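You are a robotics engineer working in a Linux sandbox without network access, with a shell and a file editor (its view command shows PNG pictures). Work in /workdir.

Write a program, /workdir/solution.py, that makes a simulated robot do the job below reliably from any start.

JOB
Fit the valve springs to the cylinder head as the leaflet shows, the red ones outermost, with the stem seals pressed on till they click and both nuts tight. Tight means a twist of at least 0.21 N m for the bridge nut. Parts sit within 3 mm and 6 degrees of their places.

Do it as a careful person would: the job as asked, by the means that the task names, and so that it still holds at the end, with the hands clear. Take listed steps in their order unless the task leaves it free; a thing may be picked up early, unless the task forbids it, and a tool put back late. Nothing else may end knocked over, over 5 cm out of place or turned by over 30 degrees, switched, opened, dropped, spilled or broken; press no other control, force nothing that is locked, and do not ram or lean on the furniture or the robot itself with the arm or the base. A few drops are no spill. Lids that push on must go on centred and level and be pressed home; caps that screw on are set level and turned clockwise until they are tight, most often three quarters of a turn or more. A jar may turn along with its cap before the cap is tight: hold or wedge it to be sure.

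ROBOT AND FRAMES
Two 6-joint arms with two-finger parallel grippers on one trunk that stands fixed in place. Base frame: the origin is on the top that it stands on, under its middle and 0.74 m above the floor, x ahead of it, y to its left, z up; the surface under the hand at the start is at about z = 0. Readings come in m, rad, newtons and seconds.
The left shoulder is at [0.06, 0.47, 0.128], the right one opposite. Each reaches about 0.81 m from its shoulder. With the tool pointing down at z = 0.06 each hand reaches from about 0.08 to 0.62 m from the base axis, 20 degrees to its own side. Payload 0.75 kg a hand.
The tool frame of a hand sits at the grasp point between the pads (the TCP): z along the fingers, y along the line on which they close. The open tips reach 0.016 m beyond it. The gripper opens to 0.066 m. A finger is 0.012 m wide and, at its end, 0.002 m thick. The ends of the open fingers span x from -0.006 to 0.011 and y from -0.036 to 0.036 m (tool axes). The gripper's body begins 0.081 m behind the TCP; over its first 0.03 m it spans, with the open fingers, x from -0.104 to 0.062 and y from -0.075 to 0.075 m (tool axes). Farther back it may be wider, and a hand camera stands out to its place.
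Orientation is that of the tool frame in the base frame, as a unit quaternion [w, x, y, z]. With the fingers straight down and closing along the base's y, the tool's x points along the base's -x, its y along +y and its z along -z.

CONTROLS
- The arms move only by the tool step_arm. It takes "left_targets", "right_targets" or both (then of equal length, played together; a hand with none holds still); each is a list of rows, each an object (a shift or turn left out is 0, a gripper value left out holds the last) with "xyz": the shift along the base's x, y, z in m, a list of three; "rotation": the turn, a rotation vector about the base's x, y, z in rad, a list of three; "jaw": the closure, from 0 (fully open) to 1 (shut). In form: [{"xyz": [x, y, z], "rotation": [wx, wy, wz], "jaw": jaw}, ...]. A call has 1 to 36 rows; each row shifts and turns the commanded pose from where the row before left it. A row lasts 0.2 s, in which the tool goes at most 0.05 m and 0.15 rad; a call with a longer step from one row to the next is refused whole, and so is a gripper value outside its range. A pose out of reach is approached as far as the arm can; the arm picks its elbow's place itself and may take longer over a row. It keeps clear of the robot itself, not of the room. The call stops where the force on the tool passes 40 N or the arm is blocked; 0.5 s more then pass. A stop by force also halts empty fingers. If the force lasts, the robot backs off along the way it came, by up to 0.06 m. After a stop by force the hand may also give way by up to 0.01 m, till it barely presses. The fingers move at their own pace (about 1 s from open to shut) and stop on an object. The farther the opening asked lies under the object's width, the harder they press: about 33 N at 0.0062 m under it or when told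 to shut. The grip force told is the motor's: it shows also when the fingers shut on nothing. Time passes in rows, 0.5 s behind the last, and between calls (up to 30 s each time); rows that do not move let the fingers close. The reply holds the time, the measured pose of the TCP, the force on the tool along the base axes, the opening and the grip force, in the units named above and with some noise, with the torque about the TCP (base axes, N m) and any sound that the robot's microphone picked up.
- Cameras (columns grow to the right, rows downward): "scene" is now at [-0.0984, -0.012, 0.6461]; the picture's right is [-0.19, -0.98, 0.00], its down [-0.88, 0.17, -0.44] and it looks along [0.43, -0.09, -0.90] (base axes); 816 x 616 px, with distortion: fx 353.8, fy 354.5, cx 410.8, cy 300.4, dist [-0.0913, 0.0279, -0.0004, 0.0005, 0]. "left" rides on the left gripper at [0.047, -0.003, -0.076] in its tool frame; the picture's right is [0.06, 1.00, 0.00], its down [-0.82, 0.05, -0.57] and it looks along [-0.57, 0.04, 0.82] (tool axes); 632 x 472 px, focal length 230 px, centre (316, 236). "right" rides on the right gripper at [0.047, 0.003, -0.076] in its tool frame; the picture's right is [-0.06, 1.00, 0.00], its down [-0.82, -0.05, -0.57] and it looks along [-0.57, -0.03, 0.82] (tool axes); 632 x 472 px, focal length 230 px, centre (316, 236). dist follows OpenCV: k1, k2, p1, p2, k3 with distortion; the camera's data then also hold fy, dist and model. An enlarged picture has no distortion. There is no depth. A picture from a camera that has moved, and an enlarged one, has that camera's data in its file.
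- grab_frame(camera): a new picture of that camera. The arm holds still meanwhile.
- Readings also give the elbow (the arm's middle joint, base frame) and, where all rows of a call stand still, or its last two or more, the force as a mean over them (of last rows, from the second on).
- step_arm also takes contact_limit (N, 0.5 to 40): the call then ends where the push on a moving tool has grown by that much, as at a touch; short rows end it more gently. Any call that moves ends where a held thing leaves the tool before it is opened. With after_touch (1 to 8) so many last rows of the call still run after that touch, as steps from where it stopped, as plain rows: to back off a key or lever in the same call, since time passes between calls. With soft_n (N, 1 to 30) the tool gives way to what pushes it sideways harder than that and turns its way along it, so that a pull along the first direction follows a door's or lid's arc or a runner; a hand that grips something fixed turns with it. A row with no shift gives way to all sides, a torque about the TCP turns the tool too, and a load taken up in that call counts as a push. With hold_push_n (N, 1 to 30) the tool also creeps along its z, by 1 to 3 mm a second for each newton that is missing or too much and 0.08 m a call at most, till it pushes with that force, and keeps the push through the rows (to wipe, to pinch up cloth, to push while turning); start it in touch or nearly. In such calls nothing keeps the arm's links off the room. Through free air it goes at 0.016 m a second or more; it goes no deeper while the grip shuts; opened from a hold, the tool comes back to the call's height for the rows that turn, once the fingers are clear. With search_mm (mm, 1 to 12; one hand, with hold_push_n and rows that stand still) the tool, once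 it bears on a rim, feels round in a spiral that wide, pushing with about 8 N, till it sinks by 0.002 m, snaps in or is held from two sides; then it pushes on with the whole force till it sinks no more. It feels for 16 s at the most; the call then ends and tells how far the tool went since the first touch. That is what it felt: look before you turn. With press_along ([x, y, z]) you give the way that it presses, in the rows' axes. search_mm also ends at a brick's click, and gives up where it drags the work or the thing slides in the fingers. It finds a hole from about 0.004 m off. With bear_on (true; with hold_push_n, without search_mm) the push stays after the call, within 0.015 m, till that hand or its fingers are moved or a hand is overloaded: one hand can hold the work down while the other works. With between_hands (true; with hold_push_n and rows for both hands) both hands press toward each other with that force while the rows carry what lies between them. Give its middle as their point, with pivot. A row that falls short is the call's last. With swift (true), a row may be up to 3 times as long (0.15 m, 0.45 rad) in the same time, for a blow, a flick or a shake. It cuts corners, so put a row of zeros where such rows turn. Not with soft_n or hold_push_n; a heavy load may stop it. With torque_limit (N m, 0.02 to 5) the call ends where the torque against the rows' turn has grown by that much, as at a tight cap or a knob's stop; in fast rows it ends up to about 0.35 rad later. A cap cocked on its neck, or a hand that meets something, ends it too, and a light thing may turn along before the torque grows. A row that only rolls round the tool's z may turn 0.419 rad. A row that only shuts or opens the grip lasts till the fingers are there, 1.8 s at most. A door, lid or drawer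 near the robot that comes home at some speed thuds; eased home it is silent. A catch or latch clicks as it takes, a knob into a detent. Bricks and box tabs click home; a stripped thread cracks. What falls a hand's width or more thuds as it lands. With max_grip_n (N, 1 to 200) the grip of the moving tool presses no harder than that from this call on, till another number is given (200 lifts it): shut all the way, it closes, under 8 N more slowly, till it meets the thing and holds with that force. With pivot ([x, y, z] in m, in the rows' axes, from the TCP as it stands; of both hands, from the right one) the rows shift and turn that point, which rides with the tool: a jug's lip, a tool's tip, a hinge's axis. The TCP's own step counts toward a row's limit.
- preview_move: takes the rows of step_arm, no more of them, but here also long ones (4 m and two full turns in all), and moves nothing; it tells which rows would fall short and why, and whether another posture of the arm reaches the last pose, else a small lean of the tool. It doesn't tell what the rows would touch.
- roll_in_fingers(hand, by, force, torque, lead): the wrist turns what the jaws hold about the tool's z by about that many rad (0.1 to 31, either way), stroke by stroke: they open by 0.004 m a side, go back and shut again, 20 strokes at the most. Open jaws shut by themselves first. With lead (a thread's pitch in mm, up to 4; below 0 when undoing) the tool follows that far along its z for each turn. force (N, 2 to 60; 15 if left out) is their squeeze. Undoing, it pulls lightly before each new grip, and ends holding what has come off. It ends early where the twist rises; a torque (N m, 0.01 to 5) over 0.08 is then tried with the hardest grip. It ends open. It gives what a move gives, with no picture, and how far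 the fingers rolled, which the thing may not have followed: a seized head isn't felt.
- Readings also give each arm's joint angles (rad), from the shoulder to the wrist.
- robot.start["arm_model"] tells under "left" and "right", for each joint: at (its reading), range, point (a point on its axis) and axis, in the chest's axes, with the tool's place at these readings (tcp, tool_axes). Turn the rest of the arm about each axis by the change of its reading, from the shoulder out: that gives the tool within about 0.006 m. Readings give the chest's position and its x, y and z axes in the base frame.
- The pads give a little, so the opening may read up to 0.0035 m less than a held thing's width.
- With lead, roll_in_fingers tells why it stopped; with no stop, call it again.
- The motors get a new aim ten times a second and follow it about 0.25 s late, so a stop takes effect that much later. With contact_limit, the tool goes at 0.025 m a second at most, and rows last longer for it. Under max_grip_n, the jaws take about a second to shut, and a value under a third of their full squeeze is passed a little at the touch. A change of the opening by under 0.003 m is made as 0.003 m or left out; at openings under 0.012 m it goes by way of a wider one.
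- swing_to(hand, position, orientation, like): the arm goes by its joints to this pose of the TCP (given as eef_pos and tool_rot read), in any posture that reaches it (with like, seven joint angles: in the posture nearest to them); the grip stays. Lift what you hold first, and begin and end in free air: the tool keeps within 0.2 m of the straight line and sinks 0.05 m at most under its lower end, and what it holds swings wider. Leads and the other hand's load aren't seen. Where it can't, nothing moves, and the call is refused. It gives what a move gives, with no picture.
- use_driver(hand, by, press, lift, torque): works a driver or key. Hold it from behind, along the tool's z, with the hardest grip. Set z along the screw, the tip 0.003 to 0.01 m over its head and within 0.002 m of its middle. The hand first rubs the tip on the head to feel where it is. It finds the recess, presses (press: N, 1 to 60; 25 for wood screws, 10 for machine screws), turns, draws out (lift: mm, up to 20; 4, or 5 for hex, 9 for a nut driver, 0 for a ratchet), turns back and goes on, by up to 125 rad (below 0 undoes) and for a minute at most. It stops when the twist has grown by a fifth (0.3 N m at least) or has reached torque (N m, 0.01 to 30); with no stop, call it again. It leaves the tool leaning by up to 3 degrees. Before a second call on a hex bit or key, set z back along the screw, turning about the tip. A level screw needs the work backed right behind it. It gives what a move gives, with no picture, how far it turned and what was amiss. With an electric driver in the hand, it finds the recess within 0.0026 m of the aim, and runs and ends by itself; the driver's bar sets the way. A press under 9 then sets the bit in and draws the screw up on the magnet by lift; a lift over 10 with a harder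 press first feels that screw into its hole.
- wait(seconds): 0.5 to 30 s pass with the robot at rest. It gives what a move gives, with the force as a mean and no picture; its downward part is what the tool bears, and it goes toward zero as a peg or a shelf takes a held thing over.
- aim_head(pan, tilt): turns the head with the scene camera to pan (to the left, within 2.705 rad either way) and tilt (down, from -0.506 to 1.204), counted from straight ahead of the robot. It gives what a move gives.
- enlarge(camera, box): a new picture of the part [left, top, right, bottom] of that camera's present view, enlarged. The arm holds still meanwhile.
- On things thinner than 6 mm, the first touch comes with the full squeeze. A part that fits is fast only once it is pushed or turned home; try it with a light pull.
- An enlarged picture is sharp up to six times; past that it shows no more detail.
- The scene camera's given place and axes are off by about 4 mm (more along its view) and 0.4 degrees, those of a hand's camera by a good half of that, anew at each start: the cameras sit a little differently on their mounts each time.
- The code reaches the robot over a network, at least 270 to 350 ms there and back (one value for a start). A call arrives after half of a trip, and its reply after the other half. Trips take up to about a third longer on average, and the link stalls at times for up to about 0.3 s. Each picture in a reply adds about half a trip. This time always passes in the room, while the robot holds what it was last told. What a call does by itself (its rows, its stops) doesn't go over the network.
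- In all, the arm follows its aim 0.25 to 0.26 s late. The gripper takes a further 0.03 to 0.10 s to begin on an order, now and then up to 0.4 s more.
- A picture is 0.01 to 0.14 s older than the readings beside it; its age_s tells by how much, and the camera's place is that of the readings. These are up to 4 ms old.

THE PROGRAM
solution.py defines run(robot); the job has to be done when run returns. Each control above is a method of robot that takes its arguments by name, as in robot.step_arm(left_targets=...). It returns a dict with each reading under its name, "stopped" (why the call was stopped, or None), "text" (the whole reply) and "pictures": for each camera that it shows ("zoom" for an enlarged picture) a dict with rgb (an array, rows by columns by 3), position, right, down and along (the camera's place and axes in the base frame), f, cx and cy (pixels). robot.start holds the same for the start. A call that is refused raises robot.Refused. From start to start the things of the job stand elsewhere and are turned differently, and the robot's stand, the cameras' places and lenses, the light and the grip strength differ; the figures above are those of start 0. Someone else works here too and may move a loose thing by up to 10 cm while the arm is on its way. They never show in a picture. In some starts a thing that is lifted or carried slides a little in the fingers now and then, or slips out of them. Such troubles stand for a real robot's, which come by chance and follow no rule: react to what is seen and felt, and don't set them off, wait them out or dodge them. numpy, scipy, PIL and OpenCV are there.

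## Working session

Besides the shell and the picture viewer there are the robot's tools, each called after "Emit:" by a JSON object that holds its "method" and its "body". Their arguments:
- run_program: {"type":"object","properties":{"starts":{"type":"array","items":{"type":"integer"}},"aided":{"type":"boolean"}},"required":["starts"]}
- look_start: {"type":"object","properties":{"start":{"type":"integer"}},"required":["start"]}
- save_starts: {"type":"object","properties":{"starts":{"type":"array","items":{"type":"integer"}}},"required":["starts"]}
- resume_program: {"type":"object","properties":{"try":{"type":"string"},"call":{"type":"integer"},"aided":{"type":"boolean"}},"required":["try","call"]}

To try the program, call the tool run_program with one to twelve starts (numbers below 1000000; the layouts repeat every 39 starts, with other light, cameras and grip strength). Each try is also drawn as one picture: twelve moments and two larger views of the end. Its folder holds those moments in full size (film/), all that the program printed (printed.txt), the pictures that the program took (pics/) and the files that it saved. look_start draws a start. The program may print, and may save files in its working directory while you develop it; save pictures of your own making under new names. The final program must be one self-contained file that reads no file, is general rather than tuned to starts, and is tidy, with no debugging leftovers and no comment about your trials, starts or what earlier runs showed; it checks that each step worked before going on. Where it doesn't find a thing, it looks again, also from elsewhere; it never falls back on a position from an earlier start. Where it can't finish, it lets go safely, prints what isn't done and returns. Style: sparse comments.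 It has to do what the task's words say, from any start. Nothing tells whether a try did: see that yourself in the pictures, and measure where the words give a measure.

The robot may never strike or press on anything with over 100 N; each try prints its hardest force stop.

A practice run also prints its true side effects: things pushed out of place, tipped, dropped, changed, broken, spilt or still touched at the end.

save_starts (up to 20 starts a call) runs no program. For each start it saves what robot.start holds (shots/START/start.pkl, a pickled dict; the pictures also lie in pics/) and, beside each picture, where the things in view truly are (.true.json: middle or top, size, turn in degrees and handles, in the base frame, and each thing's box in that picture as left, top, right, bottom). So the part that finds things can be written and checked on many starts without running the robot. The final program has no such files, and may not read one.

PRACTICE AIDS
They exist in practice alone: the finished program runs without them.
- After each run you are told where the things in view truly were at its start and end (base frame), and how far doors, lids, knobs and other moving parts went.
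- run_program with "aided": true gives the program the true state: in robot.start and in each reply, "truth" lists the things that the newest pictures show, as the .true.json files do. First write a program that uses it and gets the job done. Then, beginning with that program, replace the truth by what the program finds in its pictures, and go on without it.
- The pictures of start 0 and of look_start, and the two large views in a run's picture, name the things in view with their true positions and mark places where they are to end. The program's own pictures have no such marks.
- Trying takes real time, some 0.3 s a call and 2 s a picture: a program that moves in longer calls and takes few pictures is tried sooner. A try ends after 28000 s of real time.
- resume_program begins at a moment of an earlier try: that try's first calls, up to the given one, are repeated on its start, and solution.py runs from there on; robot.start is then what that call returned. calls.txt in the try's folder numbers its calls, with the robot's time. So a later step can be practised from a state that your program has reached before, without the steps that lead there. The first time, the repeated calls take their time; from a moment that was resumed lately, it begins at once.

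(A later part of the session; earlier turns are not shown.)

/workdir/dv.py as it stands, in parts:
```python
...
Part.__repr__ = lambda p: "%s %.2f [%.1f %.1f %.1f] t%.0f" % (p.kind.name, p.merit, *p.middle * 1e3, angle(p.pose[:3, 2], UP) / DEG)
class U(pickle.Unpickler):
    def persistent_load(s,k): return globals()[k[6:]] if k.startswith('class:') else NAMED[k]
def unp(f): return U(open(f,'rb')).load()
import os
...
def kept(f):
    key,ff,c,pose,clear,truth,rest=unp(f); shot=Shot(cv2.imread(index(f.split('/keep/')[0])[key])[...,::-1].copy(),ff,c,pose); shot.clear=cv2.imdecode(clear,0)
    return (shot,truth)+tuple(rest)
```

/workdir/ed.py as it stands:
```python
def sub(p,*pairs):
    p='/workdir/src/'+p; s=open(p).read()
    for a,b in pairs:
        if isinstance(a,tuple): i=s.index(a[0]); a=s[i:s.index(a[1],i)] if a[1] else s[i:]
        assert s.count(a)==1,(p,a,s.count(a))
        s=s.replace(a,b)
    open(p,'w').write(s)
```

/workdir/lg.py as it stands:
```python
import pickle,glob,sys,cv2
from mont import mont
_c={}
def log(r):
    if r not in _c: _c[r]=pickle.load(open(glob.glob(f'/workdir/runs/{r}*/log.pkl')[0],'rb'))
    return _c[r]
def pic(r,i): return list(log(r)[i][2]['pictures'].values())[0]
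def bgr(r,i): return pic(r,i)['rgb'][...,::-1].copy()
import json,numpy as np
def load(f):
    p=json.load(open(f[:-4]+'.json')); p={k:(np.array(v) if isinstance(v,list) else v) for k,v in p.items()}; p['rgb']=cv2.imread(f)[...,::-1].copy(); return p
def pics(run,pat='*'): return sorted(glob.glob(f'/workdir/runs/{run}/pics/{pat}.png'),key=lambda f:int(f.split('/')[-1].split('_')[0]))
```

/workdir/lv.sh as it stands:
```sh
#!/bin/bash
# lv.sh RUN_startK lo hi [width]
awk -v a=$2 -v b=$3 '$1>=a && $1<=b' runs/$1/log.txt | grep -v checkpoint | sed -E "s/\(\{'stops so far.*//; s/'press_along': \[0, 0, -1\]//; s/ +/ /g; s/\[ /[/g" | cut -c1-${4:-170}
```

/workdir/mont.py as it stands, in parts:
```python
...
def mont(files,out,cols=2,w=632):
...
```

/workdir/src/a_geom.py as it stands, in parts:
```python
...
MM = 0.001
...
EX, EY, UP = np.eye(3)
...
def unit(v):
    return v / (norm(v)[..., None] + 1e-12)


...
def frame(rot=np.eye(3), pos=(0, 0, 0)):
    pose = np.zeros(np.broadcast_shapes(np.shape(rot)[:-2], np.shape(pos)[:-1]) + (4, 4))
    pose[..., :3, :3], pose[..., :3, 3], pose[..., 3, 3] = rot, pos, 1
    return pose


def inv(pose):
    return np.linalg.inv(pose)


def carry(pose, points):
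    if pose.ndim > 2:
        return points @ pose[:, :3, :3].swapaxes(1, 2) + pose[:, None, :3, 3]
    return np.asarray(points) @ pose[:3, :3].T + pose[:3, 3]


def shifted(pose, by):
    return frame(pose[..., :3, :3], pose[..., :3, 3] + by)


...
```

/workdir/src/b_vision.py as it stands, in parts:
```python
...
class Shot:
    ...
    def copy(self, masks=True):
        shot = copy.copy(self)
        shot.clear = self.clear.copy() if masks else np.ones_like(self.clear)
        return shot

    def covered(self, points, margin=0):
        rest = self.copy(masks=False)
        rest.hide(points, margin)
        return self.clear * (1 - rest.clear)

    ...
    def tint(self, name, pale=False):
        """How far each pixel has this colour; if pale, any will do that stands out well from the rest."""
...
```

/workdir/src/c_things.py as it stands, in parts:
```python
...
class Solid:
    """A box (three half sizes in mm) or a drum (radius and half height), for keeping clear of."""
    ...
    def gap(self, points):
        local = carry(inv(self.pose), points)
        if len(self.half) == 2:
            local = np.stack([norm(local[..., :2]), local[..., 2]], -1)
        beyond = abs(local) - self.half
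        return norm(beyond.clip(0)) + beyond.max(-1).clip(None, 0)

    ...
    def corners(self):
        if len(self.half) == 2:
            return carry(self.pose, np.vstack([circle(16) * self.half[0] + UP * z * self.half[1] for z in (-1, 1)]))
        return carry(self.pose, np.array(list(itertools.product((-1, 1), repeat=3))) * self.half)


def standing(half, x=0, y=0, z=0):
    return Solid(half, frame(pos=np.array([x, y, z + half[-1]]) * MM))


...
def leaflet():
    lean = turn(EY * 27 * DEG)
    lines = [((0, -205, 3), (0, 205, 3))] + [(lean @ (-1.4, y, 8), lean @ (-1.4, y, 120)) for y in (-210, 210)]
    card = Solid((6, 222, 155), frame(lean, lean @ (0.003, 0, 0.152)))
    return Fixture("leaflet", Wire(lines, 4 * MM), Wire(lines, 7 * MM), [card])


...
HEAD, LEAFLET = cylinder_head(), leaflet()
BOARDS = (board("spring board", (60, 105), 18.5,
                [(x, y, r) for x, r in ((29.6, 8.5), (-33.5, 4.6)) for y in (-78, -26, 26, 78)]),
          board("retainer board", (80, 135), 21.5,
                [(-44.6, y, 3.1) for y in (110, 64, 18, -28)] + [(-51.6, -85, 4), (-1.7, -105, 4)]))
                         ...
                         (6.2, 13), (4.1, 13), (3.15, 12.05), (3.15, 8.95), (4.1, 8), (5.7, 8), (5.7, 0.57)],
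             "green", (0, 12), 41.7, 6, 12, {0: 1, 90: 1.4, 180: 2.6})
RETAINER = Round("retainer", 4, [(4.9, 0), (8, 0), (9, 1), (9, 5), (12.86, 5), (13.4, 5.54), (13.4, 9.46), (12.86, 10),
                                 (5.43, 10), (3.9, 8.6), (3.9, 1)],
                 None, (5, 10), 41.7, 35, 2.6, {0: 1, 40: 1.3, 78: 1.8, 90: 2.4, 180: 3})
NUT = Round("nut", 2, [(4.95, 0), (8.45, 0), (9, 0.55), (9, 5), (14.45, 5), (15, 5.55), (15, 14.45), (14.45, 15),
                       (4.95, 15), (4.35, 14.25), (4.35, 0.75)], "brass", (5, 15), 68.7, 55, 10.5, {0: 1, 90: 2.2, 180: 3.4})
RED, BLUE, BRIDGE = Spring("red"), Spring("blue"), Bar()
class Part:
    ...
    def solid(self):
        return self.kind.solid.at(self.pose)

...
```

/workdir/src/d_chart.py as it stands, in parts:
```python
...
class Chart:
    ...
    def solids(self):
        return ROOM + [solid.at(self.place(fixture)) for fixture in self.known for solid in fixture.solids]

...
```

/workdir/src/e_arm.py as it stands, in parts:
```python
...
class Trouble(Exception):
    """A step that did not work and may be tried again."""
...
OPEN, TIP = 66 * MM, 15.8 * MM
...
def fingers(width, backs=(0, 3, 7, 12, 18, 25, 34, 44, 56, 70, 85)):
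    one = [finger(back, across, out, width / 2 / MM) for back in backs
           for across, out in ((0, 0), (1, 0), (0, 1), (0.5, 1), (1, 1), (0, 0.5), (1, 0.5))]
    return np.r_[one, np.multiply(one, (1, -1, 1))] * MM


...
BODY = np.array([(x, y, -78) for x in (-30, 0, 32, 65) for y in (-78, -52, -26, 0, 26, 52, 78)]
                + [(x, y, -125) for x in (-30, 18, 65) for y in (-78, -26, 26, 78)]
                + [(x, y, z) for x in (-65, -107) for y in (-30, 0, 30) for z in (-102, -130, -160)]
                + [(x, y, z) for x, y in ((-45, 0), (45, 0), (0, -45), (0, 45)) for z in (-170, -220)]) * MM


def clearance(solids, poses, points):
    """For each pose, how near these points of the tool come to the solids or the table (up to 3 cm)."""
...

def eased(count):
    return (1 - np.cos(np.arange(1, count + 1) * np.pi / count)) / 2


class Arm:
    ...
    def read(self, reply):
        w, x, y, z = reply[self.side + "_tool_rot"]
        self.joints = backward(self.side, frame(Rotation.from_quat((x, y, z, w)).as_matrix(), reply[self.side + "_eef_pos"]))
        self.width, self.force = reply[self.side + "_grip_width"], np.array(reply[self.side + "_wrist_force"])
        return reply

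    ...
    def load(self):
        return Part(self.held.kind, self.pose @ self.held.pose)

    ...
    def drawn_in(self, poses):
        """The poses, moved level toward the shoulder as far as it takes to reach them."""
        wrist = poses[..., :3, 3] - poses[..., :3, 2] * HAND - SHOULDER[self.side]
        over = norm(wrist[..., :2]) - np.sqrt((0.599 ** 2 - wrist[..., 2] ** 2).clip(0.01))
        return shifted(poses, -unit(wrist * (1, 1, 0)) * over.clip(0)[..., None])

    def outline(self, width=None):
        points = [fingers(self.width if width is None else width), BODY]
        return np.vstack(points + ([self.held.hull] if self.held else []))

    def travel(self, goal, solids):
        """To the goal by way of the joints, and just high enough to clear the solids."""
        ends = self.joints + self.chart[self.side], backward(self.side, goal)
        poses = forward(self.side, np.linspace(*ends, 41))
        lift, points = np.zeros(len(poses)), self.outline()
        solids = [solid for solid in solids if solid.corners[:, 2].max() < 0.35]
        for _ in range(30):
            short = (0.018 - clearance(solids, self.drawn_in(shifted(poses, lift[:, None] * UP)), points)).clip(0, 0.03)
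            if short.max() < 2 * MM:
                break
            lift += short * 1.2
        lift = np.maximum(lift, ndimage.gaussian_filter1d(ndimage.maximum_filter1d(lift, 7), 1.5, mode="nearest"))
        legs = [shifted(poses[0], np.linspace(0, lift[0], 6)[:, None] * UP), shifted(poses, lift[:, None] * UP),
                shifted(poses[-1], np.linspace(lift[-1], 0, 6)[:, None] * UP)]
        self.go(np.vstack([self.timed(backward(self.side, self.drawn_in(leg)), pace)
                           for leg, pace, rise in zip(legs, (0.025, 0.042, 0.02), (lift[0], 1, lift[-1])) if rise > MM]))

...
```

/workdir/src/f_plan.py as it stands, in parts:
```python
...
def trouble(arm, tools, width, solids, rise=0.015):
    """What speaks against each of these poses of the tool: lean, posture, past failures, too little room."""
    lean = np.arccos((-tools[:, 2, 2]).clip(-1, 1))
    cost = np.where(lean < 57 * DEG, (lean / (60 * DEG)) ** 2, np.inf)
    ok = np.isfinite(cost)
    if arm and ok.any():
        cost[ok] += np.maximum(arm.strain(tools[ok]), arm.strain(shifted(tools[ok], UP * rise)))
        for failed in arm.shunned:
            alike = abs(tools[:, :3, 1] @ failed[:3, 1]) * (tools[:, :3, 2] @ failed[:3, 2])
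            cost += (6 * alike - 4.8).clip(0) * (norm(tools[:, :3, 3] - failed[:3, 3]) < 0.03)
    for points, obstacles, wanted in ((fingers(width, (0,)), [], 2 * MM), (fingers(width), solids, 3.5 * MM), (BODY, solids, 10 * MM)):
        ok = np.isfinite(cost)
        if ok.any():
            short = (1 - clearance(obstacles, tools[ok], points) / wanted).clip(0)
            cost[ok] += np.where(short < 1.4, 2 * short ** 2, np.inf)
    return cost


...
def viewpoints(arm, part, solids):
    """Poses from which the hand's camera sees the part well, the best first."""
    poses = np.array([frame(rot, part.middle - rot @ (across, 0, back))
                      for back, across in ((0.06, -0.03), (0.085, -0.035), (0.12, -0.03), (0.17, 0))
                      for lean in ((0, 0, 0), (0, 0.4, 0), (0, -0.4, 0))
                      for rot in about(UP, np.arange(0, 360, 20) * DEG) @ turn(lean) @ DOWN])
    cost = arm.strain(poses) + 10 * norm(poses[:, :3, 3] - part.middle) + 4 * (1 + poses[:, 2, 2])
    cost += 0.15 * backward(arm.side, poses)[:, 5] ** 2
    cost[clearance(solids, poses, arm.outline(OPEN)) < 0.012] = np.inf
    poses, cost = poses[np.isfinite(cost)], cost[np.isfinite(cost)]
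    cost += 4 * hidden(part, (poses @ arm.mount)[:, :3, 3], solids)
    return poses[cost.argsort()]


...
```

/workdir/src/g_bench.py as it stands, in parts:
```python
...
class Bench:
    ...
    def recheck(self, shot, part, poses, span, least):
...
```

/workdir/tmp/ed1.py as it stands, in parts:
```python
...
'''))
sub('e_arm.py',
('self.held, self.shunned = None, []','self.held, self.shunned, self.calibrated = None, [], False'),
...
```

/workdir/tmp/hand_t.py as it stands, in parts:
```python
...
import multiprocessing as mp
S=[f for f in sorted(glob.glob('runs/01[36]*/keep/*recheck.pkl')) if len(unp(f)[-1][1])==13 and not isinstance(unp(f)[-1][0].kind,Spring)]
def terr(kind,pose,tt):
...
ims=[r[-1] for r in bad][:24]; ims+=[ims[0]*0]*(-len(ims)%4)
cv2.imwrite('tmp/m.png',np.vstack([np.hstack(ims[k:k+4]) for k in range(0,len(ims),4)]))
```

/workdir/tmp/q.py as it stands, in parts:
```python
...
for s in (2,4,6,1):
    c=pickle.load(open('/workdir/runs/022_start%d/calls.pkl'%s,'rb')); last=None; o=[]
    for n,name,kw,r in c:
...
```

```bash
cd /workdir && ./lv.sh 022_start10 296 345 200; echo; ./lv.sh 022_start1 318 358 200
```

```text
 296 534 sight head 0.66 7 [-0.05 0.08 0.17 0.12 -0.15 0.05]
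 297 534 recheck red spring 0.22 [222.9 -26.2 91.7] t1 moved [-0.03 0.07 0.01]
 297 534 held [2.51 0.1 20.55] [0.01 -0. -1. ] width 24.5
 297 534 over seat [-0.37 0.3 -0.3 ] tilt 0.7
 298 539 > step l 1 [0. 0. 0.] 0.4469696969696969 pos [226.4 -27.2 111.5] F [0.6 -2.6 0.6] w 36.5 
 299 541 > step l 8 [0.7 -1.6 43.9] pos [226.6 -27.5 160. ] F [-1.5 7.2 -2.4] w 36.5 
 300 541 sight head 0.68 7 [0.03 -0.02 0.22 0.06 -0.04 -0.08]
 301 541 recheck red spring 0.39 [223.0 -26.6 90.9] t0 moved [-0.33 -0.1 -1.15]
 301 541 TRUTH red valve spring [0.225, -0.025, 0.092] tilt 0
 301 541 over seat [-0.33 -0.1 -1.15] tilt 0.0
 301 541 ##### advance red spring 75 attempt 0
 302 544 > step l 1 [0. 0. 0.] 0.24242424242424243 pos [226.6 -27.8 161.2] F [0.9 -3.1 0.9] w 50.6 
 303 548 > step l 16 [-8.2 260.9 -89.2] pos [218.5 232.3 83.1] F [0.8 -0.1 2.1] w 50.6 
 304 548 sight head 0.60 7 [1. 0.4 0.61 -0.05 -0.12 0.23]
 304 548 sight spring board 0.57 13 [-1.03 0.83 -0.21 0.18 -0.41 -0.18]
 305 548 recheck red spring 0.23 [232.8 202.6 18.3] t113 moved [1.15 -0.8 -1.5 ]
 305 548 grip red spring tilt 113 lean 14 [-6.81 0. 6.89] cost 1.2 [1.3 3.8 4.6]
 306 554 > step l 1 [0. 0. 0.] 0.4242424242424242 pos [218.1 232.4 81.6] F [-0.8 0. 1.5] w 38.6 
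 307 558 > step l 14 [18. -30.1 -24.1] pos [238.6 204.3 63.1] F [-2.9 8.7 16.1] w 38.6 
 308 558 recheck red spring 0.26 [232.7 202.8 18.2] t113 moved [-0.03 0.18 -0.08]
 309 560 > step l 2 [-3.2 -2.1 -5.4] pos [238.9 203.8 62.9] F [-3.3 13.2 26.7] w 38.6 
 310 562 > step l 2 [-0.8 -2.1 -2.1] pos [238.9 203.8 62.8] F [-5.6 18.1 27.8] w 38.6 
 311 563 > step l 2 [-1.4 -1. -2.8] pos [238.7 203.8 62.9] F [-1.4 0.2 2.4] w 38.6 stopped in row 2 (left hand): the force on the tool passed its limit at 41 N (the readings are from after the stop); 
 311 563 TROUBLE the left arm was stopped: stopped in row 2 (left hand): the force on the tool passed its limit at 41 N (the readings are from after the stop); the commanded pose is now the measured o
 312 564 > step l 1 [0. 0. 0.] 0.3545454545454546 pos [238.7 203.8 62.9] F [-0.5 -0.3 -0.2] w 42.6 
 313 566 > step l 5 [0.6 -1.6 34.4] pos [238.4 205.7 91.6] F [-0.3 -0.6 -2.8] w 42.6 
 314 567 > step r 1 [0. 0. 0.] 0.4833333333333334 pos [254.2 -463.9 297.2] F [-0.8 -0.7 -0.5] w 33.9 
 314 567 ##### advance red spring 75 attempt 1
 315 568 > step l 1 [0. 0. 0.] 0.24242424242424243 pos [238.2 204. 92.7] F [-0.3 0.4 -1.8] w 50.6 
 316 571 > step l 8 [-18.7 29.5 -19.7] pos [221.4 229.3 78. ] F [1.9 -3.4 0.4] w 50.6 
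 317 571 sight head 0.59 7 [0.6 0.17 0.39 0.04 -0.05 0.22]
 317 571 sight spring board 0.57 13 [-0.12 0.14 -0.37 -0.03 -0.28 -0.13]
 318 571 recheck red spring 0.22 [232.6 202.8 18.6] t113 moved [-0.12 0.02 0.39]
 318 571 grip red spring tilt 113 lean 14 [-6.81 0. 6.89] cost 2.6 [1.3 4.4 5.2]
 319 577 > step l 1 [0. 0. 0.] 0.4242424242424242 pos [220.9 230.2 77.6] F [1.1 -0.7 0.5] w 38.6 
 320 581 > step l 14 [14.3 -26.7 -23. ] pos [237.9 204.5 63.6] F [-1.9 4.9 14.3] w 38.6 
 321 581 recheck red spring 0.27 [232.4 203.0 18.1] t113 moved [-0.25 0.16 -0.49]
 322 583 > step l 2 [-2.8 -2.2 -6. ] pos [238. 203.8 63.3] F [-4. 13. 23.6] w 38.6 
 323 584 > step l 2 [0.2 -3.4 -1.5] pos [238. 203.8 63.2] F [-7.6 21. 26.3] w 38.6 
 324 586 > step l 2 [-1.2 -0.9 -3.2] pos [237.9 203.8 63.3] F [-1.3 0.3 2.4] w 38.6 stopped in row 2 (left hand): the force on the tool passed its limit at 41 N (the readings are from after the stop);
 324 586 TROUBLE the left arm was stopped: stopped in row 2 (left hand): the force on the tool passed its limit at 41 N (the readings are from after the stop); the commanded pose is now the measured o
 325 587 > step l 1 [0. 0. 0.] 0.3545454545454546 pos [237.9 203.7 63.3] F [-0.6 -0.7 1.1] w 42.6 
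 326 589 > step l 5 [0.6 -1.7 34.4] pos [238.5 203.9 91.2] F [0.2 0.7 -3.1] w 42.6 
 327 590 > step r 1 [0. 0. 0.] 0.4257575757575758 pos [254.5 -463.9 297.1] F [-1.6 -0.1 -0.5] w 38.1 
 327 590 ##### advance red spring 75 attempt 2
 328 591 > step l 1 [0. 0. 0.] 0.24242424242424243 pos [237.7 203.1 92.2] F [0.1 -0.6 -1.8] w 50.6 
 329 594 > step l 8 [-18.9 31.5 -19.4] pos [219.8 231.6 78. ] F [2. -3.8 -0.8] w 50.6 
 330 594 sight head 0.62 7 [0.12 0.31 0.13 0.11 0.03 0.16]
 330 594 sight spring board 0.57 13 [-0.22 0.03 -0.33 0.09 -0.64 0.13]
 331 594 recheck red spring 0.23 [232.4 202.8 18.6] t113 moved [0. -0.16 0.43]
 331 594 grip red spring tilt 113 lean 14 [-6.81 0. 6.89] cost 3.7 [1.3 5. 5.8]
 332 599 > step l 1 [0. 0. 0.] 0.4242424242424242 pos [219.3 232.4 77.5] F [1.6 -4.1 0.1] w 38.6 
 333 603 > step l 14 [15.8 -29. -22.9] pos [237.2 204.3 63.7] F [-1.6 5.4 14.5] w 38.6 
 334 603 recheck red spring 0.25 [232.1 203.2 16.9] t113 moved [-0.23 0.38 -1.64]
 335 606 > step l 2 [-2.1 -1.8 -7.3] pos [237.7 203.7 63.1] F [-4.2 12.8 27.2] w 38.6 
 336 607 > step l 2 [-0.3 -0.3 -3.7] pos [237.7 203.6 63.1] F [-0.1 0.5 3.4] w 38.6 stopped in row 2 (left hand): the force on the tool passed its limit at 43 N (the readings are from after the stop);
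 336 607 TROUBLE the left arm was stopped: stopped in row 2 (left hand): the force on the tool passed its limit at 43 N (the readings are from after the stop); the commanded pose is now the measured o
 337 608 > step l 1 [0. 0. 0.] 0.3545454545454546 pos [237.7 203.5 63.1] F [-1. 0.6 1.3] w 42.6 
 338 610 > step l 5 [0.6 -1.7 34.4] pos [237.7 204.6 91.3] F [-1. -0.2 -2.8] w 42.6 
 339 611 > step r 1 [0. 0. 0.] 0.3621212121212122 pos [254.8 -463.9 297. ] F [-0.3 -0.1 -0.9] w 41.9 
 339 611 ##### advance red spring 75 attempt 3
 340 612 > step l 1 [0. 0. 0.] 0.24242424242424243 pos [236.9 203.7 92.2] F [0.5 -0.3 -2.4] w 50.6 
 341 615 > step l 8 [-18.6 30.8 -20.7] pos [219.4 230.3 76.6] F [2.5 -4.1 0.2] w 50.6 
 342 615 sight head 0.61 7 [0.02 0.25 0.47 0.08 0.01 0.12]
 342 615 sight spring board 0.56 13 [0.07 0.09 -0.16 0.12 -0.46 0.02]
 343 615 recheck red spring 0.22 [232.3 202.9 18.7] t67 moved [0.13 -0.26 1.74]
 343 615 grip red spring tilt 67 lean 23 [16.5 0. 11.8] cost 0.3 [inf inf 6.]
 344 621 > step l 1 [0. 0. 0.] 0.4242424242424242 pos [219. 231. 76.5] F [2. -3.1 -0.5] w 38.6 
 345 624 > step l 11 [13.3 -23.8 -20.7] pos [233.3 206.5 59.3] F [-1.2 -1.5 1.7] w 38.6 

 318 653 > step l 8 [-1. 0.1 56.4] pos [324.1 -116.5 145.5] F [2.5 -3.6 -0.7] w 36.3 
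 319 653 sight head 0.59 7 [-0.22 -0.11 0.05 0.1 -0.18 0.12]
 320 653 recheck red spring 0.32 [322.3 -124.8 91.0] t0 moved [-0.12 -0.58 -1.03]
 320 653 TRUTH red valve spring [0.325, -0.125, 0.092] tilt 0
 320 653 over seat [-0.12 -0.58 -1.03] tilt 0.4
 320 653 ##### advance red spring 75 attempt 0
 321 655 > step l 1 [0. 0. 0.] 0.24242424242424243 pos [325.2 -118.2 150.1] F [4.6 -9.7 1.2] w 50.3 
 322 660 > step l 18 [74. 319.1 -88. ] pos [396.4 199.9 80.5] F [2.2 -2.2 -0.5] w 50.3 
 323 660 sight spring board 0.62 13 [0.03 0.28 -0.33 0.43 0.63 0.22]
 323 660 recheck blue spring 0.36 [356.8 182.4 33.8] t0 moved [0.21 0.82 0.18]
 324 660 recheck red spring 0.32 [427.2 189.4 11.2] t90 moved [0.2 -0.3 0.34]
 324 660 grip red spring tilt 90 lean 38 [3.5 0. 7.3] cost 0.6 [0.9 5.8 4.6]
 325 663 > step l 1 [0. 0. 0.] 0.4242424242424242 pos [396.4 199.9 80.2] F [2.7 -3.1 0.4] w 38.5 
 326 667 > step l 12 [7. -1.9 -47. ] pos [406.3 199.1 41.2] F [0.5 -0.1 1.4] w 38.5 
 327 667 recheck red spring 0.04 [424.7 189.2 13.9] t93 moved [-2.51 -0.28 2.66]
 327 667 TROUBLE a red spring is no longer where it was
 328 669 > step l 1 [0. 0. 0.] 0.3560606060606062 pos [405.2 199.1 38.9] F [1. -1.4 0.1] w 42.2 
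 329 670 > step l 5 [3.1 -3.2 39.5] pos [404.3 199.5 66.1] F [-0.4 -0.4 -3.9] w 42.2 
 330 672 > step r 1 [0. 0. 0.] 0.5409090909090909 pos [245.1 -466.8 293.3] F [2.7 -0.5 2.1] w 30.3 
 330 672 ##### advance red spring 75 attempt 1
 331 673 > step l 1 [0. 0. 0.] 0.24242424242424243 pos [404.7 198.8 67.2] F [-0.3 -2.5 -2.8] w 50.3 
 332 676 > step l 12 [-7.6 3.7 -0.6] pos [398.2 200.3 75.7] F [-3.2 0.5 0.4] w 50.3 
 333 676 sight spring board 0.60 13 [-0.32 0.03 -0.28 0.32 0.27 0.01]
 333 676 recheck blue spring 0.34 [356.8 182.3 33.9] t0 moved [-0.03 -0.18 0.16]
 334 676 recheck red spring 0.32 [427.2 189.1 11.2] t90 moved [0.02 -0.31 -0.03]
 334 676 grip red spring tilt 90 lean 38 [1. 0. 7.3] cost 1.0 [1. 4.4 5.2]
 335 680 > step l 1 [0. 0. 0.] 0.4242424242424242 pos [398.9 200.9 74.7] F [-2.9 1.6 -0.3] w 38.5 
 336 682 > step l 20 [49.4 -10.2 -32.1] pos [441.6 193.2 152.2] F [-3. 1.6 -0.2] w 38.5 
 337 684 > step l 14 [8.6 -6. -106.4] pos [441.7 192.9 156.5] F [-8.5 4.8 -1.9] w 38.5 
 338 684 recheck red spring 0.26 [424.6 191.5 9.8] t90 moved [-2.66 2.38 -1.37]
 339 689 > step l 16 [6.8 -2.2 -112.1] pos [445.7 182.5 66.2] F [-14.3 5.9 17.3] w 38.5 
 340 691 > step l 5 [3.4 4.4 -10. ] pos [447. 180.5 65.7] F [-18.9 5.9 21.9] w 38.5 
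 341 693 > step l 5 [-1.6 7.4 -16.4] pos [447.2 179.7 64. ] F [-14.4 1. 34.4] w 38.5 
 342 697 > step l 7 [-14.6 5. -21.9] {'contact_limit': 18} pos [432.1 178. 42.5] F [-0.3 0.6 0.8] w 38.5 stopped in row 7 (left hand): the force on the tool passed its limit at 43 N (the readings are 
 343 699 > step l 5 [-2.1 15.6 -29.1] {'contact_limit': 18} pos [427.3 179.4 34.8] F [-3.8 2.1 -1.1] w 38.5 stopped in row 5 (left hand): the force on the tool changed by as much as was asked; the com
 343 699 TROUBLE the left arm was stopped: stopped in row 5 (left hand): the force on the tool changed by as much as was asked; the commanded pose now lies on the row's line, as far along as the tool 
 344 700 > step l 1 [0. 0. 0.] 0.3560606060606062 pos [427.1 179.5 35.5] F [-5. 2. -0.3] w 42.2 
 345 702 > step l 5 [0.3 -0.3 38.6] pos [427. 179.8 64.4] F [0.4 -0.4 -3.2] w 42.2 
 346 703 > step r 1 [0. 0. 0.] 0.48030303030303034 pos [244.6 -466.8 293.1] F [-0.1 0.2 -0.6] w 34.0 
 346 703 ##### advance red spring 75 attempt 2
 347 705 > step l 1 [0. 0. 0.] 0.24242424242424243 pos [427.2 179.6 65.8] F [2.9 -1.2 -2. ] w 50.3 
 348 710 > step l 19 [-24.1 40. -2. ] pos [407.9 219.6 69.7] F [4.6 -3.5 -0.9] w 50.3 
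 349 710 sight spring board 0.59 13 [0.71 0.46 -1.22 0.01 1.42 -0.09]
 349 710 recheck blue spring 0.29 [358.6 182.6 34.9] t0 moved [1.8 0.33 0.98]
 350 710 recheck red spring 0.26 [428.6 169.6 12.6] t90 moved [4.05 -21.87 2.81]
 350 710 grip red spring tilt 90 lean 40 [-4.31 0. 6.89] cost 2.1 [1. 5. 5.8]
 351 713 > step l 1 [0. 0. 0.] 0.4242424242424242 pos [407.4 219.7 70.1] F [4.3 -3.4 -1. ] w 38.5 
 352 719 > step l 25 [40.9 -40.4 -26.5] pos [449.7 174.4 73.7] F [-10.9 4.1 21.3] w 38.5 
 353 719 recheck red spring 0.28 [425.6 171.8 10.8] t90 moved [-3.07 2.14 -1.84]
 354 722 > step l 5 [-4.8 4.3 -25.1] pos [449.6 175.3 73.7] F [0.7 0. 4.3] w 38.5 stopped in row 5 (left hand): the force on the tool passed its limit at 46 N (the readings are from after the stop); t
 354 722 TROUBLE the left arm was stopped: stopped in row 5 (left hand): the force on the tool passed its limit at 46 N (the readings are from after the stop); the commanded pose is now the measured o
 355 723 > step l 1 [0. 0. 0.] 0.3560606060606062 pos [449.5 175.4 73.4] F [0.5 0.2 1.2] w 42.2 
 356 725 > step l 5 [-0.2 0.1 38. ] pos [449.9 176.4 98.1] F [1.1 0.4 -2.3] w 42.2 
 357 726 > step r 1 [0. 0. 0.] 0.4242424242424242 pos [244.7 -466.9 293.2] F [-0.9 -0.3 -0.3] w 38.1 
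 357 726 ##### advance red spring 75 attempt 3
 358 728 > step l 1 [0. 0. 0.] 0.24242424242424243 pos [450.6 176. 99.5] F [-1.1 0.3 -2.3] w 50.3 
```

```bash
cd /workdir && cat > tmp/col.py <<'E'
from dv import *
def look(run,cp,calls):
    job,n,extra=unp('runs/%s/cp_%s.pkl'%(run,cp))
    C={c[0]:c for c in pickle.load(open('runs/%s/calls.pkl'%run,'rb'))}
    print(run,'head',job.chart[HEAD],'leaflet',job.chart[LEAFLET],'B0',job.chart[BOARDS[0]])
    for k,side in calls:
        arm=[a for a in job.arms if a.side==side][0]; r=C[k][3]; arm.read(r); P=arm.pose
        F=np.array(r[side+'_wrist_force']); T=np.array(r[side+'_torque'])
        print(k,'pos',P[:3,3]*1e3,'x',P[:3,0],'y',P[:3,1],'z',P[:3,2],'F',F,'T',T,'q',arm.joints)
        # line of action in the tool frame
        f,t=P[:3,:3].T@F,P[:3,:3].T@T; p0=np.cross(f,t)/(f@f); print('   line in tool: point',p0*1e3,'dir',unit(f))
        for nm,pts in (('fingers',fingers(arm.width)),('body',BODY)):
            cl=carry(P,pts); g=[(s.gap(cl).min(),i) for i,s in enumerate(job.solids())]; g.sort(); s=job.solids()[g[0][1]]
            print('  ',nm,[(round(a*1e3,1),i) for a,i in g[:3]],'half',s.half*1e3,'pt',pts[s.gap(cl).argmin()]*1e3)
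look('022_start10','adv_red75_0',[(307,'left'),(310,'left')])
look('022_start1','adv_red75_0',[(339,'left'),(341,'left'),(352,'left')])
E
ls runs/022_start10/cp_*red*; ./py tmp/col.py
```

```text
runs/022_start10/cp_adv_red-75_0.pkl
runs/022_start10/cp_adv_red75_0.pkl
runs/022_start10/cp_adv_red75_1.pkl
runs/022_start10/cp_adv_red75_2.pkl
runs/022_start10/cp_adv_red75_3.pkl
runs/022_start10/cp_adv_red75_4.pkl
runs/022_start10/cp_adv_red75_5.pkl
runs/022_start10/cp_hover_red-75.pkl
runs/022_start10/cp_hover_red75.pklTraceback (most recent call last):
  File "/workdir/tmp/col.py", line 15, in <module>
    look('022_start10','adv_red75_0',[(307,'left'),(310,'left')])
    ~~~~^^^^^^^^^^^^^^^^^^^^^^^^^^^^^^^^^^^^^^^^^^^^^^^^^^^^^^^^^
  File "/workdir/tmp/col.py", line 3, in look
    job,n,extra=unp('runs/%s/cp_%s.pkl'%(run,cp))
                ~~~^^^^^^^^^^^^^^^^^^^^^^^^^^^^^^
  File "/workdir/dv.py", line 50, in unp
    def unp(f): return U(open(f,'rb')).load()
                       ~~~~~~~~~~~~~~~~~~~~^^
AttributeError: Can't get attribute 'Refused' on <module '__main__' from '/workdir/tmp/col.py'>
```

```bash
cd /workdir && python3 - <<'E'
s=open('dv.py').read()
s=s.replace("class U(pickle.Unpickler):\n","class U(pickle.Unpickler):\n    def find_class(s,m,n): return Exception if n=='Refused' else super().find_class(m,n)\n")
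open('dv.py','w').write(s)
E
./py tmp/col.py
```

```text
022_start10 head [ 0.223  0.048 -0.001] leaflet [ 0.414  0.143 -0.009] B0 [0.24  0.338 0.001]
307 pos [235.383 202.691  63.171] x [0.006 0.97  0.242] y [ 1.    -0.007  0.004] z [ 0.006  0.242 -0.97 ] F [-2.9  8.7 16.1] T [-1.39  0.07 -0.24] q [-1.071  0.158  1.971  0.157  1.23   0.449]
   line in tool: point [-56.902  -8.769 -49.901] dir [ 0.665 -0.156 -0.731]
   fingers [(np.float64(11.2), 18), (np.float64(12.6), 6), (np.float64(17.0), 45)] half [ 3.9  34.35] pt [-26.7 -26.3 -54.2]
   body [(np.float64(9.2), 18), (np.float64(24.1), 12), (np.float64(34.7), 10)] half [ 3.9  34.35] pt [-30.   0. -78.]
310 pos [235.703 202.187  62.882] x [0.004 0.972 0.235] y [ 1.    -0.005  0.006] z [ 0.007  0.235 -0.972] F [-5.6 18.1 27.8] T [-2.49 -0.12 -0.48] q [-1.069  0.156  1.974  0.155  1.222  0.449]
   line in tool: point [-52.294  -4.151 -54.227] dir [ 0.716 -0.164 -0.678]
   fingers [(np.float64(10.9), 18), (np.float64(12.3), 6), (np.float64(16.4), 45)] half [ 3.9  34.35] pt [-26.7 -26.3 -54.2]
   body [(np.float64(9.4), 18), (np.float64(24.8), 12), (np.float64(35.0), 10)] half [ 3.9  34.35] pt [-30.   0. -78.]
022_start1 head [ 0.323 -0.049 -0.003] leaflet [0.539 0.038 0.004] B0 [ 0.336  0.236 -0.026]
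339 pos [444.598 182.749  58.837] x [-0.816  0.022  0.577] y [ 0.011  1.    -0.022] z [-0.578 -0.012 -0.816] F [-14.3   5.9  17.3] T [-0.14 -3.14  0.55] q [-0.495  0.925  0.763 -0.389  1.972 -0.521]
   line in tool: point [ -37.998    9.42  -131.158] dir [ 0.939  0.231 -0.255]
   fingers [(np.float64(22.9), 45), (np.float64(49.6), 20), (np.float64(61.0), 43)] half [13. 20.] pt [-1.5  19.25 15.8 ]
   body [(np.float64(0.3), 36), (np.float64(65.3), 5), (np.float64(105.7), 45)] half [  6. 222. 155.] pt [-107.  -30. -102.]
341 pos [446.061 179.885  56.673] x [-0.82   0.029  0.572] y [ 0.022  1.    -0.019] z [-0.572 -0.003 -0.82 ] F [-14.4   1.   34.4] T [ 0.2  -5.81  0.6 ] q [-0.501  0.942  0.734 -0.383  1.98  -0.52 ]
   line in tool: point [ -83.461   13.132 -131.645] dir [ 0.845  0.001 -0.535]
   fingers [(np.float64(20.0), 45), (np.float64(49.3), 20), (np.float64(62.5), 36)] half [13. 20.] pt [-1.5  19.25 15.8 ]
   body [(np.float64(1.7), 36), (np.float64(64.0), 5), (np.float64(104.4), 6)] half [  6. 222. 155.] pt [-107.  -30. -102.]
352 pos [447.474 174.735  64.563] x [-0.816  0.137  0.561] y [-0.015  0.966 -0.258] z [-0.577 -0.219 -0.787] F [-10.9   4.1  21.3] T [ 0.6  -3.48  1.58] q [-0.441  0.851  0.905 -0.551  1.833 -0.388]
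   line in tool: point [ -70.925   31.618 -137.448] dir [ 0.882 -0.056 -0.468]
   fingers [(np.float64(22.2), 45), (np.float64(52.2), 20), (np.float64(60.2), 36)] half [13. 20.] pt [-1.5  20.85 15.8 ]
   body [(np.float64(-1.7), 36), (np.float64(62.4), 5), (np.float64(107.1), 45)] half [  6. 222. 155.] pt [-107.  -30. -102.]
```

```bash
cd /workdir && mkdir -p old/c5 && cp src/*.py old/c5/ && cat ed.py && cat > tmp/e1.py <<'E'
from ed import sub
sub('c_things.py',
 ("card = Solid((6, 222, 155), frame(lean, lean @ (0.003, 0, 0.152)))","card = Solid((30, 222, 155), frame(lean, lean @ (0.027, 0, 0.152)))"),
 ("{0: 1, 90: 1.4, 180: 2.6}","{0: 1, 90: 1.4, 180: 3}"),
 ("90: 2.4, 180: 3})","90: 2.4, 180: 4.2})"),
 ("{0: 1, 90: 2.2, 180: 3.4}","{0: 1, 90: 2.2, 180: 4}"))
sub('e_arm.py',
 ("for z in (-102, -130, -160)]","for z in (-102, -130, -160, -190)]"),
 ("for z in (-170, -220)]) * MM\n","for z in (-170, -220)]) * MM\nCASING = standing((47.5, 78, 25), 17.5, z=-128), standing((40, 30, 45), -67, z=-192)\n"),
 ("def eased(count):",'''def body_clearance(solids, poses):
    """The same for the gripper's body, between whose points a thin thing could pass."""
    room = clearance(solids, poses, BODY)
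    tips = [carry(solid.pose, UP * solid.half[1]) for solid in solids if len(solid.half) == 2 and solid.half[0] < 6 * MM]
    for box in CASING if tips else ():
        room = np.minimum(room, box.gap(carry(inv(poses), np.array(tips))).min(1) - 3 * MM)
    return room


def eased(count):'''),
 (("    def outline(self, width=None):","    def travel(self, goal, solids):"),'''    def room(self, solids, poses, width=None):
        """For each pose, how near the hand and what it holds come to the solids."""
        points = [fingers(width or self.width)] + ([self.held.hull] if self.held else [])
        return np.minimum(clearance(solids, poses, np.vstack(points)), body_clearance(solids, poses))

'''),
 ("        lift, points = np.zeros(len(poses)), self.outline()\n        solids = [solid for solid in solids if solid.corners[:, 2].max() < 0.35]\n",
  "        lift, solids = np.zeros(len(poses)), [solid for solid in solids if solid.corners[:, 2].max() < 0.35]\n        if body_clearance(solids, self.drawn_in(poses[-1:]))[0] < 0:\n            raise Trouble(f\"there is no room for the {self.side} hand\")\n"),
 ("short = (0.018 - clearance(solids, self.drawn_in(shifted(poses, lift[:, None] * UP)), points)).clip(0, 0.03)","short = (0.018 - self.room(solids, self.drawn_in(shifted(poses, lift[:, None] * UP)))).clip(0, 0.03)"))
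sub('f_plan.py',
 (("    for points, obstacles, wanted in ((fingers(width, (0,))","    return cost\n"),'''    for measure, wanted, least in ((lambda poses: clearance([], poses, fingers(width, (0,))), 2, -0.8),
                                   (lambda poses: clearance(solids, poses, fingers(width)), 3.5, -1.4),
                                   (lambda poses: body_clearance(solids, poses), 12, 2)):
        ok = np.isfinite(cost)
        if ok.any():
            room = measure(tools[ok]) / MM
            cost[ok] += np.where(room > least, 2 * (1 - room / wanted).clip(0) ** 2, np.inf)
'''),
 ("cost[clearance(solids, poses, arm.outline(OPEN)) < 0.012] = np.inf","cost[arm.room(solids, poses, OPEN) < 0.012] = np.inf"))
E
./py tmp/e1.py && sed -n 30,60p src/f_plan.py >/dev/null; grep -n "outline(" src/*.py; for k in 8 10 13; do echo == $k; awk '/advance bridge/{f=1} f' runs/022_start$k/log.txt | grep -E "recheck|TROUBLE|found" | head -14 | cut -c1-130; done
```

```text
def sub(p,*pairs):
    p='/workdir/src/'+p; s=open(p).read()
    for a,b in pairs:
        if isinstance(a,tuple): i=s.index(a[0]); a=s[i:s.index(a[1],i)] if a[1] else s[i:]
        assert s.count(a)==1,(p,a,s.count(a))
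        s=s.replace(a,b)
    open(p,'w').write(s)
src/b_vision.py:343:    def fit_outline(self, shape, pose):
src/c_things.py:141:        poses = [whole.fit_outline(self.shape, start) for start in (pose, mirrored)]
== 8
 443   800   recheck bridge 0.02 [324.8 -362.4 16.5] t3 moved [ 0.75  0.55 -1.35]
 458   809   found bridge 0.11 [324.6 -361.9 20.1] t1
 462   826   recheck bridge 0.03 [324.9 -361.9 17.1] t3 moved [ 0.32 -0.03 -2.93]
 474   862   found bridge 0.05 [309.3 -352.5 32.3] t7
 478   868   recheck bridge 0.03 [324.6 -362.7 18.0] t3 moved [ 15.32 -10.22 -14.23]
 492   911 TROUBLE the right arm was stopped: stopped in row 24 (right hand): the force on the tool passed its limit at 40 N (the 
 510   921   found bridge 0.11 [324.6 -361.9 20.1] t1
 514   937   recheck bridge 0.05 [303.7 -348.0 17.9] t67 moved [-20.91  13.86  -2.14]
 516   945 TROUBLE the right arm was stopped: stopped in row 12 (right hand): the force on the tool passed its limit at 53 N (the 
 533   953   found bridge 0.11 [324.6 -361.9 20.0] t1
 537   970   recheck bridge 0.03 [325.2 -361.9 17.5] t3 moved [ 0.57 -0.   -2.51]
 539   978 TROUBLE the right arm was stopped: stopped in row 12 (right hand): the force on the tool passed its limit at 46 N (the 
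 556   985   found bridge 0.11 [324.6 -361.9 20.0] t1
 560  1003   recheck bridge 0.03 [325.6 -362.1 16.2] t5 moved [ 1.02 -0.25 -3.81]
== 10
 632  1140   recheck bridge 0.03 [310.5 -283.2 19.3] t1 moved [-1.29 -0.41 -0.06]
 647  1148   found bridge 0.27 [311.0 -283.7 19.7] t1
 651  1163   recheck bridge 0.03 [310.5 -283.0 18.6] t1 moved [-0.48  0.66 -1.05]
 657  1182   found bridge 0.06 [309.6 -283.3 20.1] t2
 661  1188   recheck bridge 0.03 [309.7 -283.2 18.9] t1 moved [ 0.12  0.14 -1.2 ]
 664  1194   found bridge 0.08 [310.4 -284.1 21.2] t5
 668  1206   recheck bridge 0.01 [309.6 -283.4 18.5] t1 moved [-0.77  0.68 -2.73]
 671  1212   found bridge 0.19 [302.4 -283.9 25.2] t3
 675  1219   recheck bridge 0.04 [310.1 -283.5 18.8] t1 moved [ 7.65  0.39 -6.41]
 684  1245   found bridge 0.11 [309.6 -284.5 19.5] t1
 688  1258   recheck bridge 0.04 [309.6 -283.5 18.6] t1 moved [ 0.    1.09 -0.94]
 693  1270 TROUBLE the right arm was stopped: stopped in row 9 (right hand): the force on the tool passed its limit at 46 N (the r
 711  1278   found bridge 0.27 [310.6 -283.4 20.2] t1
 715  1295   recheck bridge 0.04 [309.2 -283.7 18.6] t0 moved [-1.37 -0.23 -1.64]
== 13
 653  1218   recheck bridge 0.05 [464.9 -418.1 2.8] t65 moved [-13.24   3.09 -11.48]
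 668  1226   found bridge 0.45 [477.4 -420.4 15.4] t8
 672  1243   recheck bridge 0.05 [463.1 -411.4 12.3] t67 moved [-14.23   8.99  -3.08]
 675  1249   found bridge 0.24 [477.7 -421.9 14.9] t6
 679  1256   recheck bridge 0.05 [467.9 -407.9 5.2] t67 moved [-9.79 13.95 -9.67]
 682  1262   found bridge 0.11 [477.7 -417.1 16.3] t7
 686  1268   recheck bridge 0.06 [466.0 -411.7 6.4] t65 moved [-11.72   5.43  -9.91]
 692  1285   found bridge 0.07 [480.1 -419.1 21.2] t21
 696  1294   recheck bridge 0.05 [462.8 -408.6 15.0] t67 moved [-17.3   10.53  -6.18]
 699  1302   found bridge 0.06 [437.0 -511.2 18.8] t6
 703  1310   recheck bridge 0.03 [426.1 -480.5 24.3] t68 moved [-10.85  30.65   5.52]
 706  1318   found bridge 0.24 [474.7 -419.4 16.6] t8
 710  1325   recheck bridge 0.06 [455.3 -425.3 15.8] t65 moved [-19.37  -5.87  -0.81]
 713  1332   found bridge 0.25 [477.6 -420.4 15.3] t8
```

```bash
cd /workdir && cat > tmp/b1.py <<'E'
from dv import *
ims=[]
for k in (1,2,4,6,8,10,13,31):
    run='runs/022_start%d'%k; n=0
    for f in sorted(glob.glob(run+'/keep/*recheck.pkl')):
        r=unp(f)
        if r[6][0].kind is BRIDGE:
            shot,truth,part,poses,span,solids=kept(f); n+=1
            if n in (1,2):
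                t=shot.copy(masks=False).tint('orange'); im=shot.rgb[...,::-1].copy()
                cs,_=cv2.findContours((t>0.5).astype('u1'),cv2.RETR_LIST,cv2.CHAIN_APPROX_NONE); cv2.drawContours(im,cs,-1,(255,0,255),1)
                cs,_=cv2.findContours(shot.clear,cv2.RETR_LIST,cv2.CHAIN_APPROX_NONE); cv2.drawContours(im,cs,-1,(0,255,0),1)
                cv2.putText(im,'%d %s'%(k,f[-20:-12]),(4,26),0,0.9,(0,255,255),2); ims.append(im)
                ins=shot.covered(carry(part.pose,BRIDGE.shape.hull*0.8))>0; hsv=cv2.cvtColor(shot.rgb.astype('f4')+5,cv2.COLOR_RGB2HSV)[ins]
                print(k,f[-20:-12],'f %.0f'%shot.f,np.percentile(hsv,(25,50,75),axis=0).T.round(2).tolist())
mont(ims,'tmp/m.png',4,450)
E
./py tmp/b1.py
```

```text
1 0452_253 f 230 [[24.77, 25.32, 26.0], [0.52, 0.55, 0.78], [86.0, 200.0, 202.0]]
1 0479_276 f 230 [[23.64, 24.12, 24.51], [0.42, 0.44, 0.45], [231.0, 233.0, 235.0]]
2 0369_216 f 230 [[25.28, 26.96, 28.6], [0.64, 0.74, 0.82], [174.0, 198.0, 214.0]]Traceback (most recent call last):
  File "/workdir/tmp/b1.py", line 15, in <module>
    print(k,f[-20:-12],'f %.0f'%shot.f,np.percentile(hsv,(25,50,75),axis=0).T.round(2).tolist())
                                       ~~~~~~~~~~~~~^^^^^^^^^^^^^^^^^^^^^^^
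    return _quantile_unchecked(
        a, q, axis, out, overwrite_input, method, keepdims, weights)
    return _ureduce(a,
                    func=_quantile_ureduce_func,
    ...<5 lines>...
                    overwrite_input=overwrite_input,
                    method=method)
    r = func(a, **kwargs)
    result = _quantile(arr,
                       quantiles=q,
    ...<2 lines>...
                       out=out,
                       weights=wgt)
    slices_having_nans = np.isnan(arr[-1, ...])
                                  ~~~^^^^^^^^^
IndexError: index -1 is out of bounds for axis 0 with size 0
```

View /workdir/tmp/m.png

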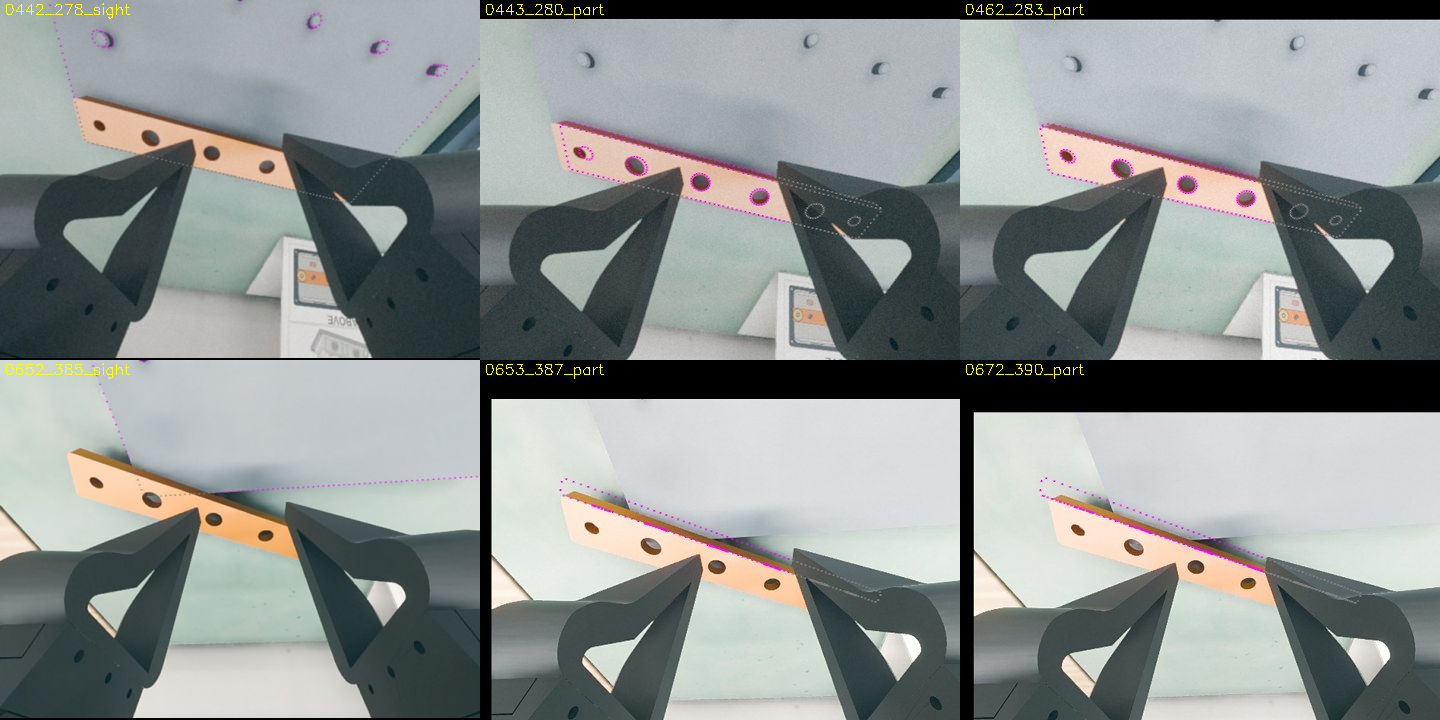

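```bash
cd /workdir && sed -i 's/^                print(k,f/                if len(hsv): print(k,f/' tmp/b1.py && ./py tmp/b1.py
```

```text
1 0452_253 f 230 [[24.77, 25.32, 26.0], [0.52, 0.55, 0.78], [86.0, 200.0, 202.0]]
1 0479_276 f 230 [[23.64, 24.12, 24.51], [0.42, 0.44, 0.45], [231.0, 233.0, 235.0]]
2 0369_216 f 230 [[25.28, 26.96, 28.6], [0.64, 0.74, 0.82], [174.0, 198.0, 214.0]]
4 0359_218 f 230 [[26.73, 27.23, 27.57], [0.58, 0.62, 0.64], [180.0, 191.0, 199.0]]
4 0385_241 f 230 [[29.75, 36.32, 37.18], [0.73, 0.81, 0.84], [94.0, 97.0, 182.0]]
6 0337_198 f 230 [[33.21, 33.42, 33.8], [0.91, 0.94, 0.95], [137.0, 167.0, 168.0]]
6 0367_221 f 230 [[29.24, 30.0, 32.52], [0.65, 0.69, 0.89], [121.0, 154.0, 183.0]]
8 0330_195 f 230 [[27.17, 30.5, 31.18], [0.75, 0.89, 0.92], [124.0, 129.0, 141.5]]
8 0356_216 f 230 [[24.38, 25.1, 25.8], [0.42, 0.44, 0.47], [220.0, 232.0, 235.0]]
10 0516_294 f 230 [[24.55, 25.32, 26.02], [0.39, 0.43, 0.47], [241.0, 245.0, 247.0]]
10 0542_315 f 230 [[20.28, 21.6, 22.89], [0.24, 0.31, 0.35], [240.0, 243.0, 246.0]]
13 0488_299 f 230 [[27.2, 27.6, 34.94], [0.66, 0.67, 0.92], [147.0, 223.0, 229.0]]
13 0554_328 f 230 [[25.3, 25.71, 26.43], [0.21, 0.29, 0.34], [256.0, 260.0, 260.0]]
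31 0332_202 f 230 [[26.12, 26.74, 27.69], [0.49, 0.52, 0.67], [117.0, 175.0, 180.0]]
31 0358_223 f 230 [[24.0, 24.66, 25.14], [0.35, 0.36, 0.37], [192.0, 194.0, 195.0]]
```

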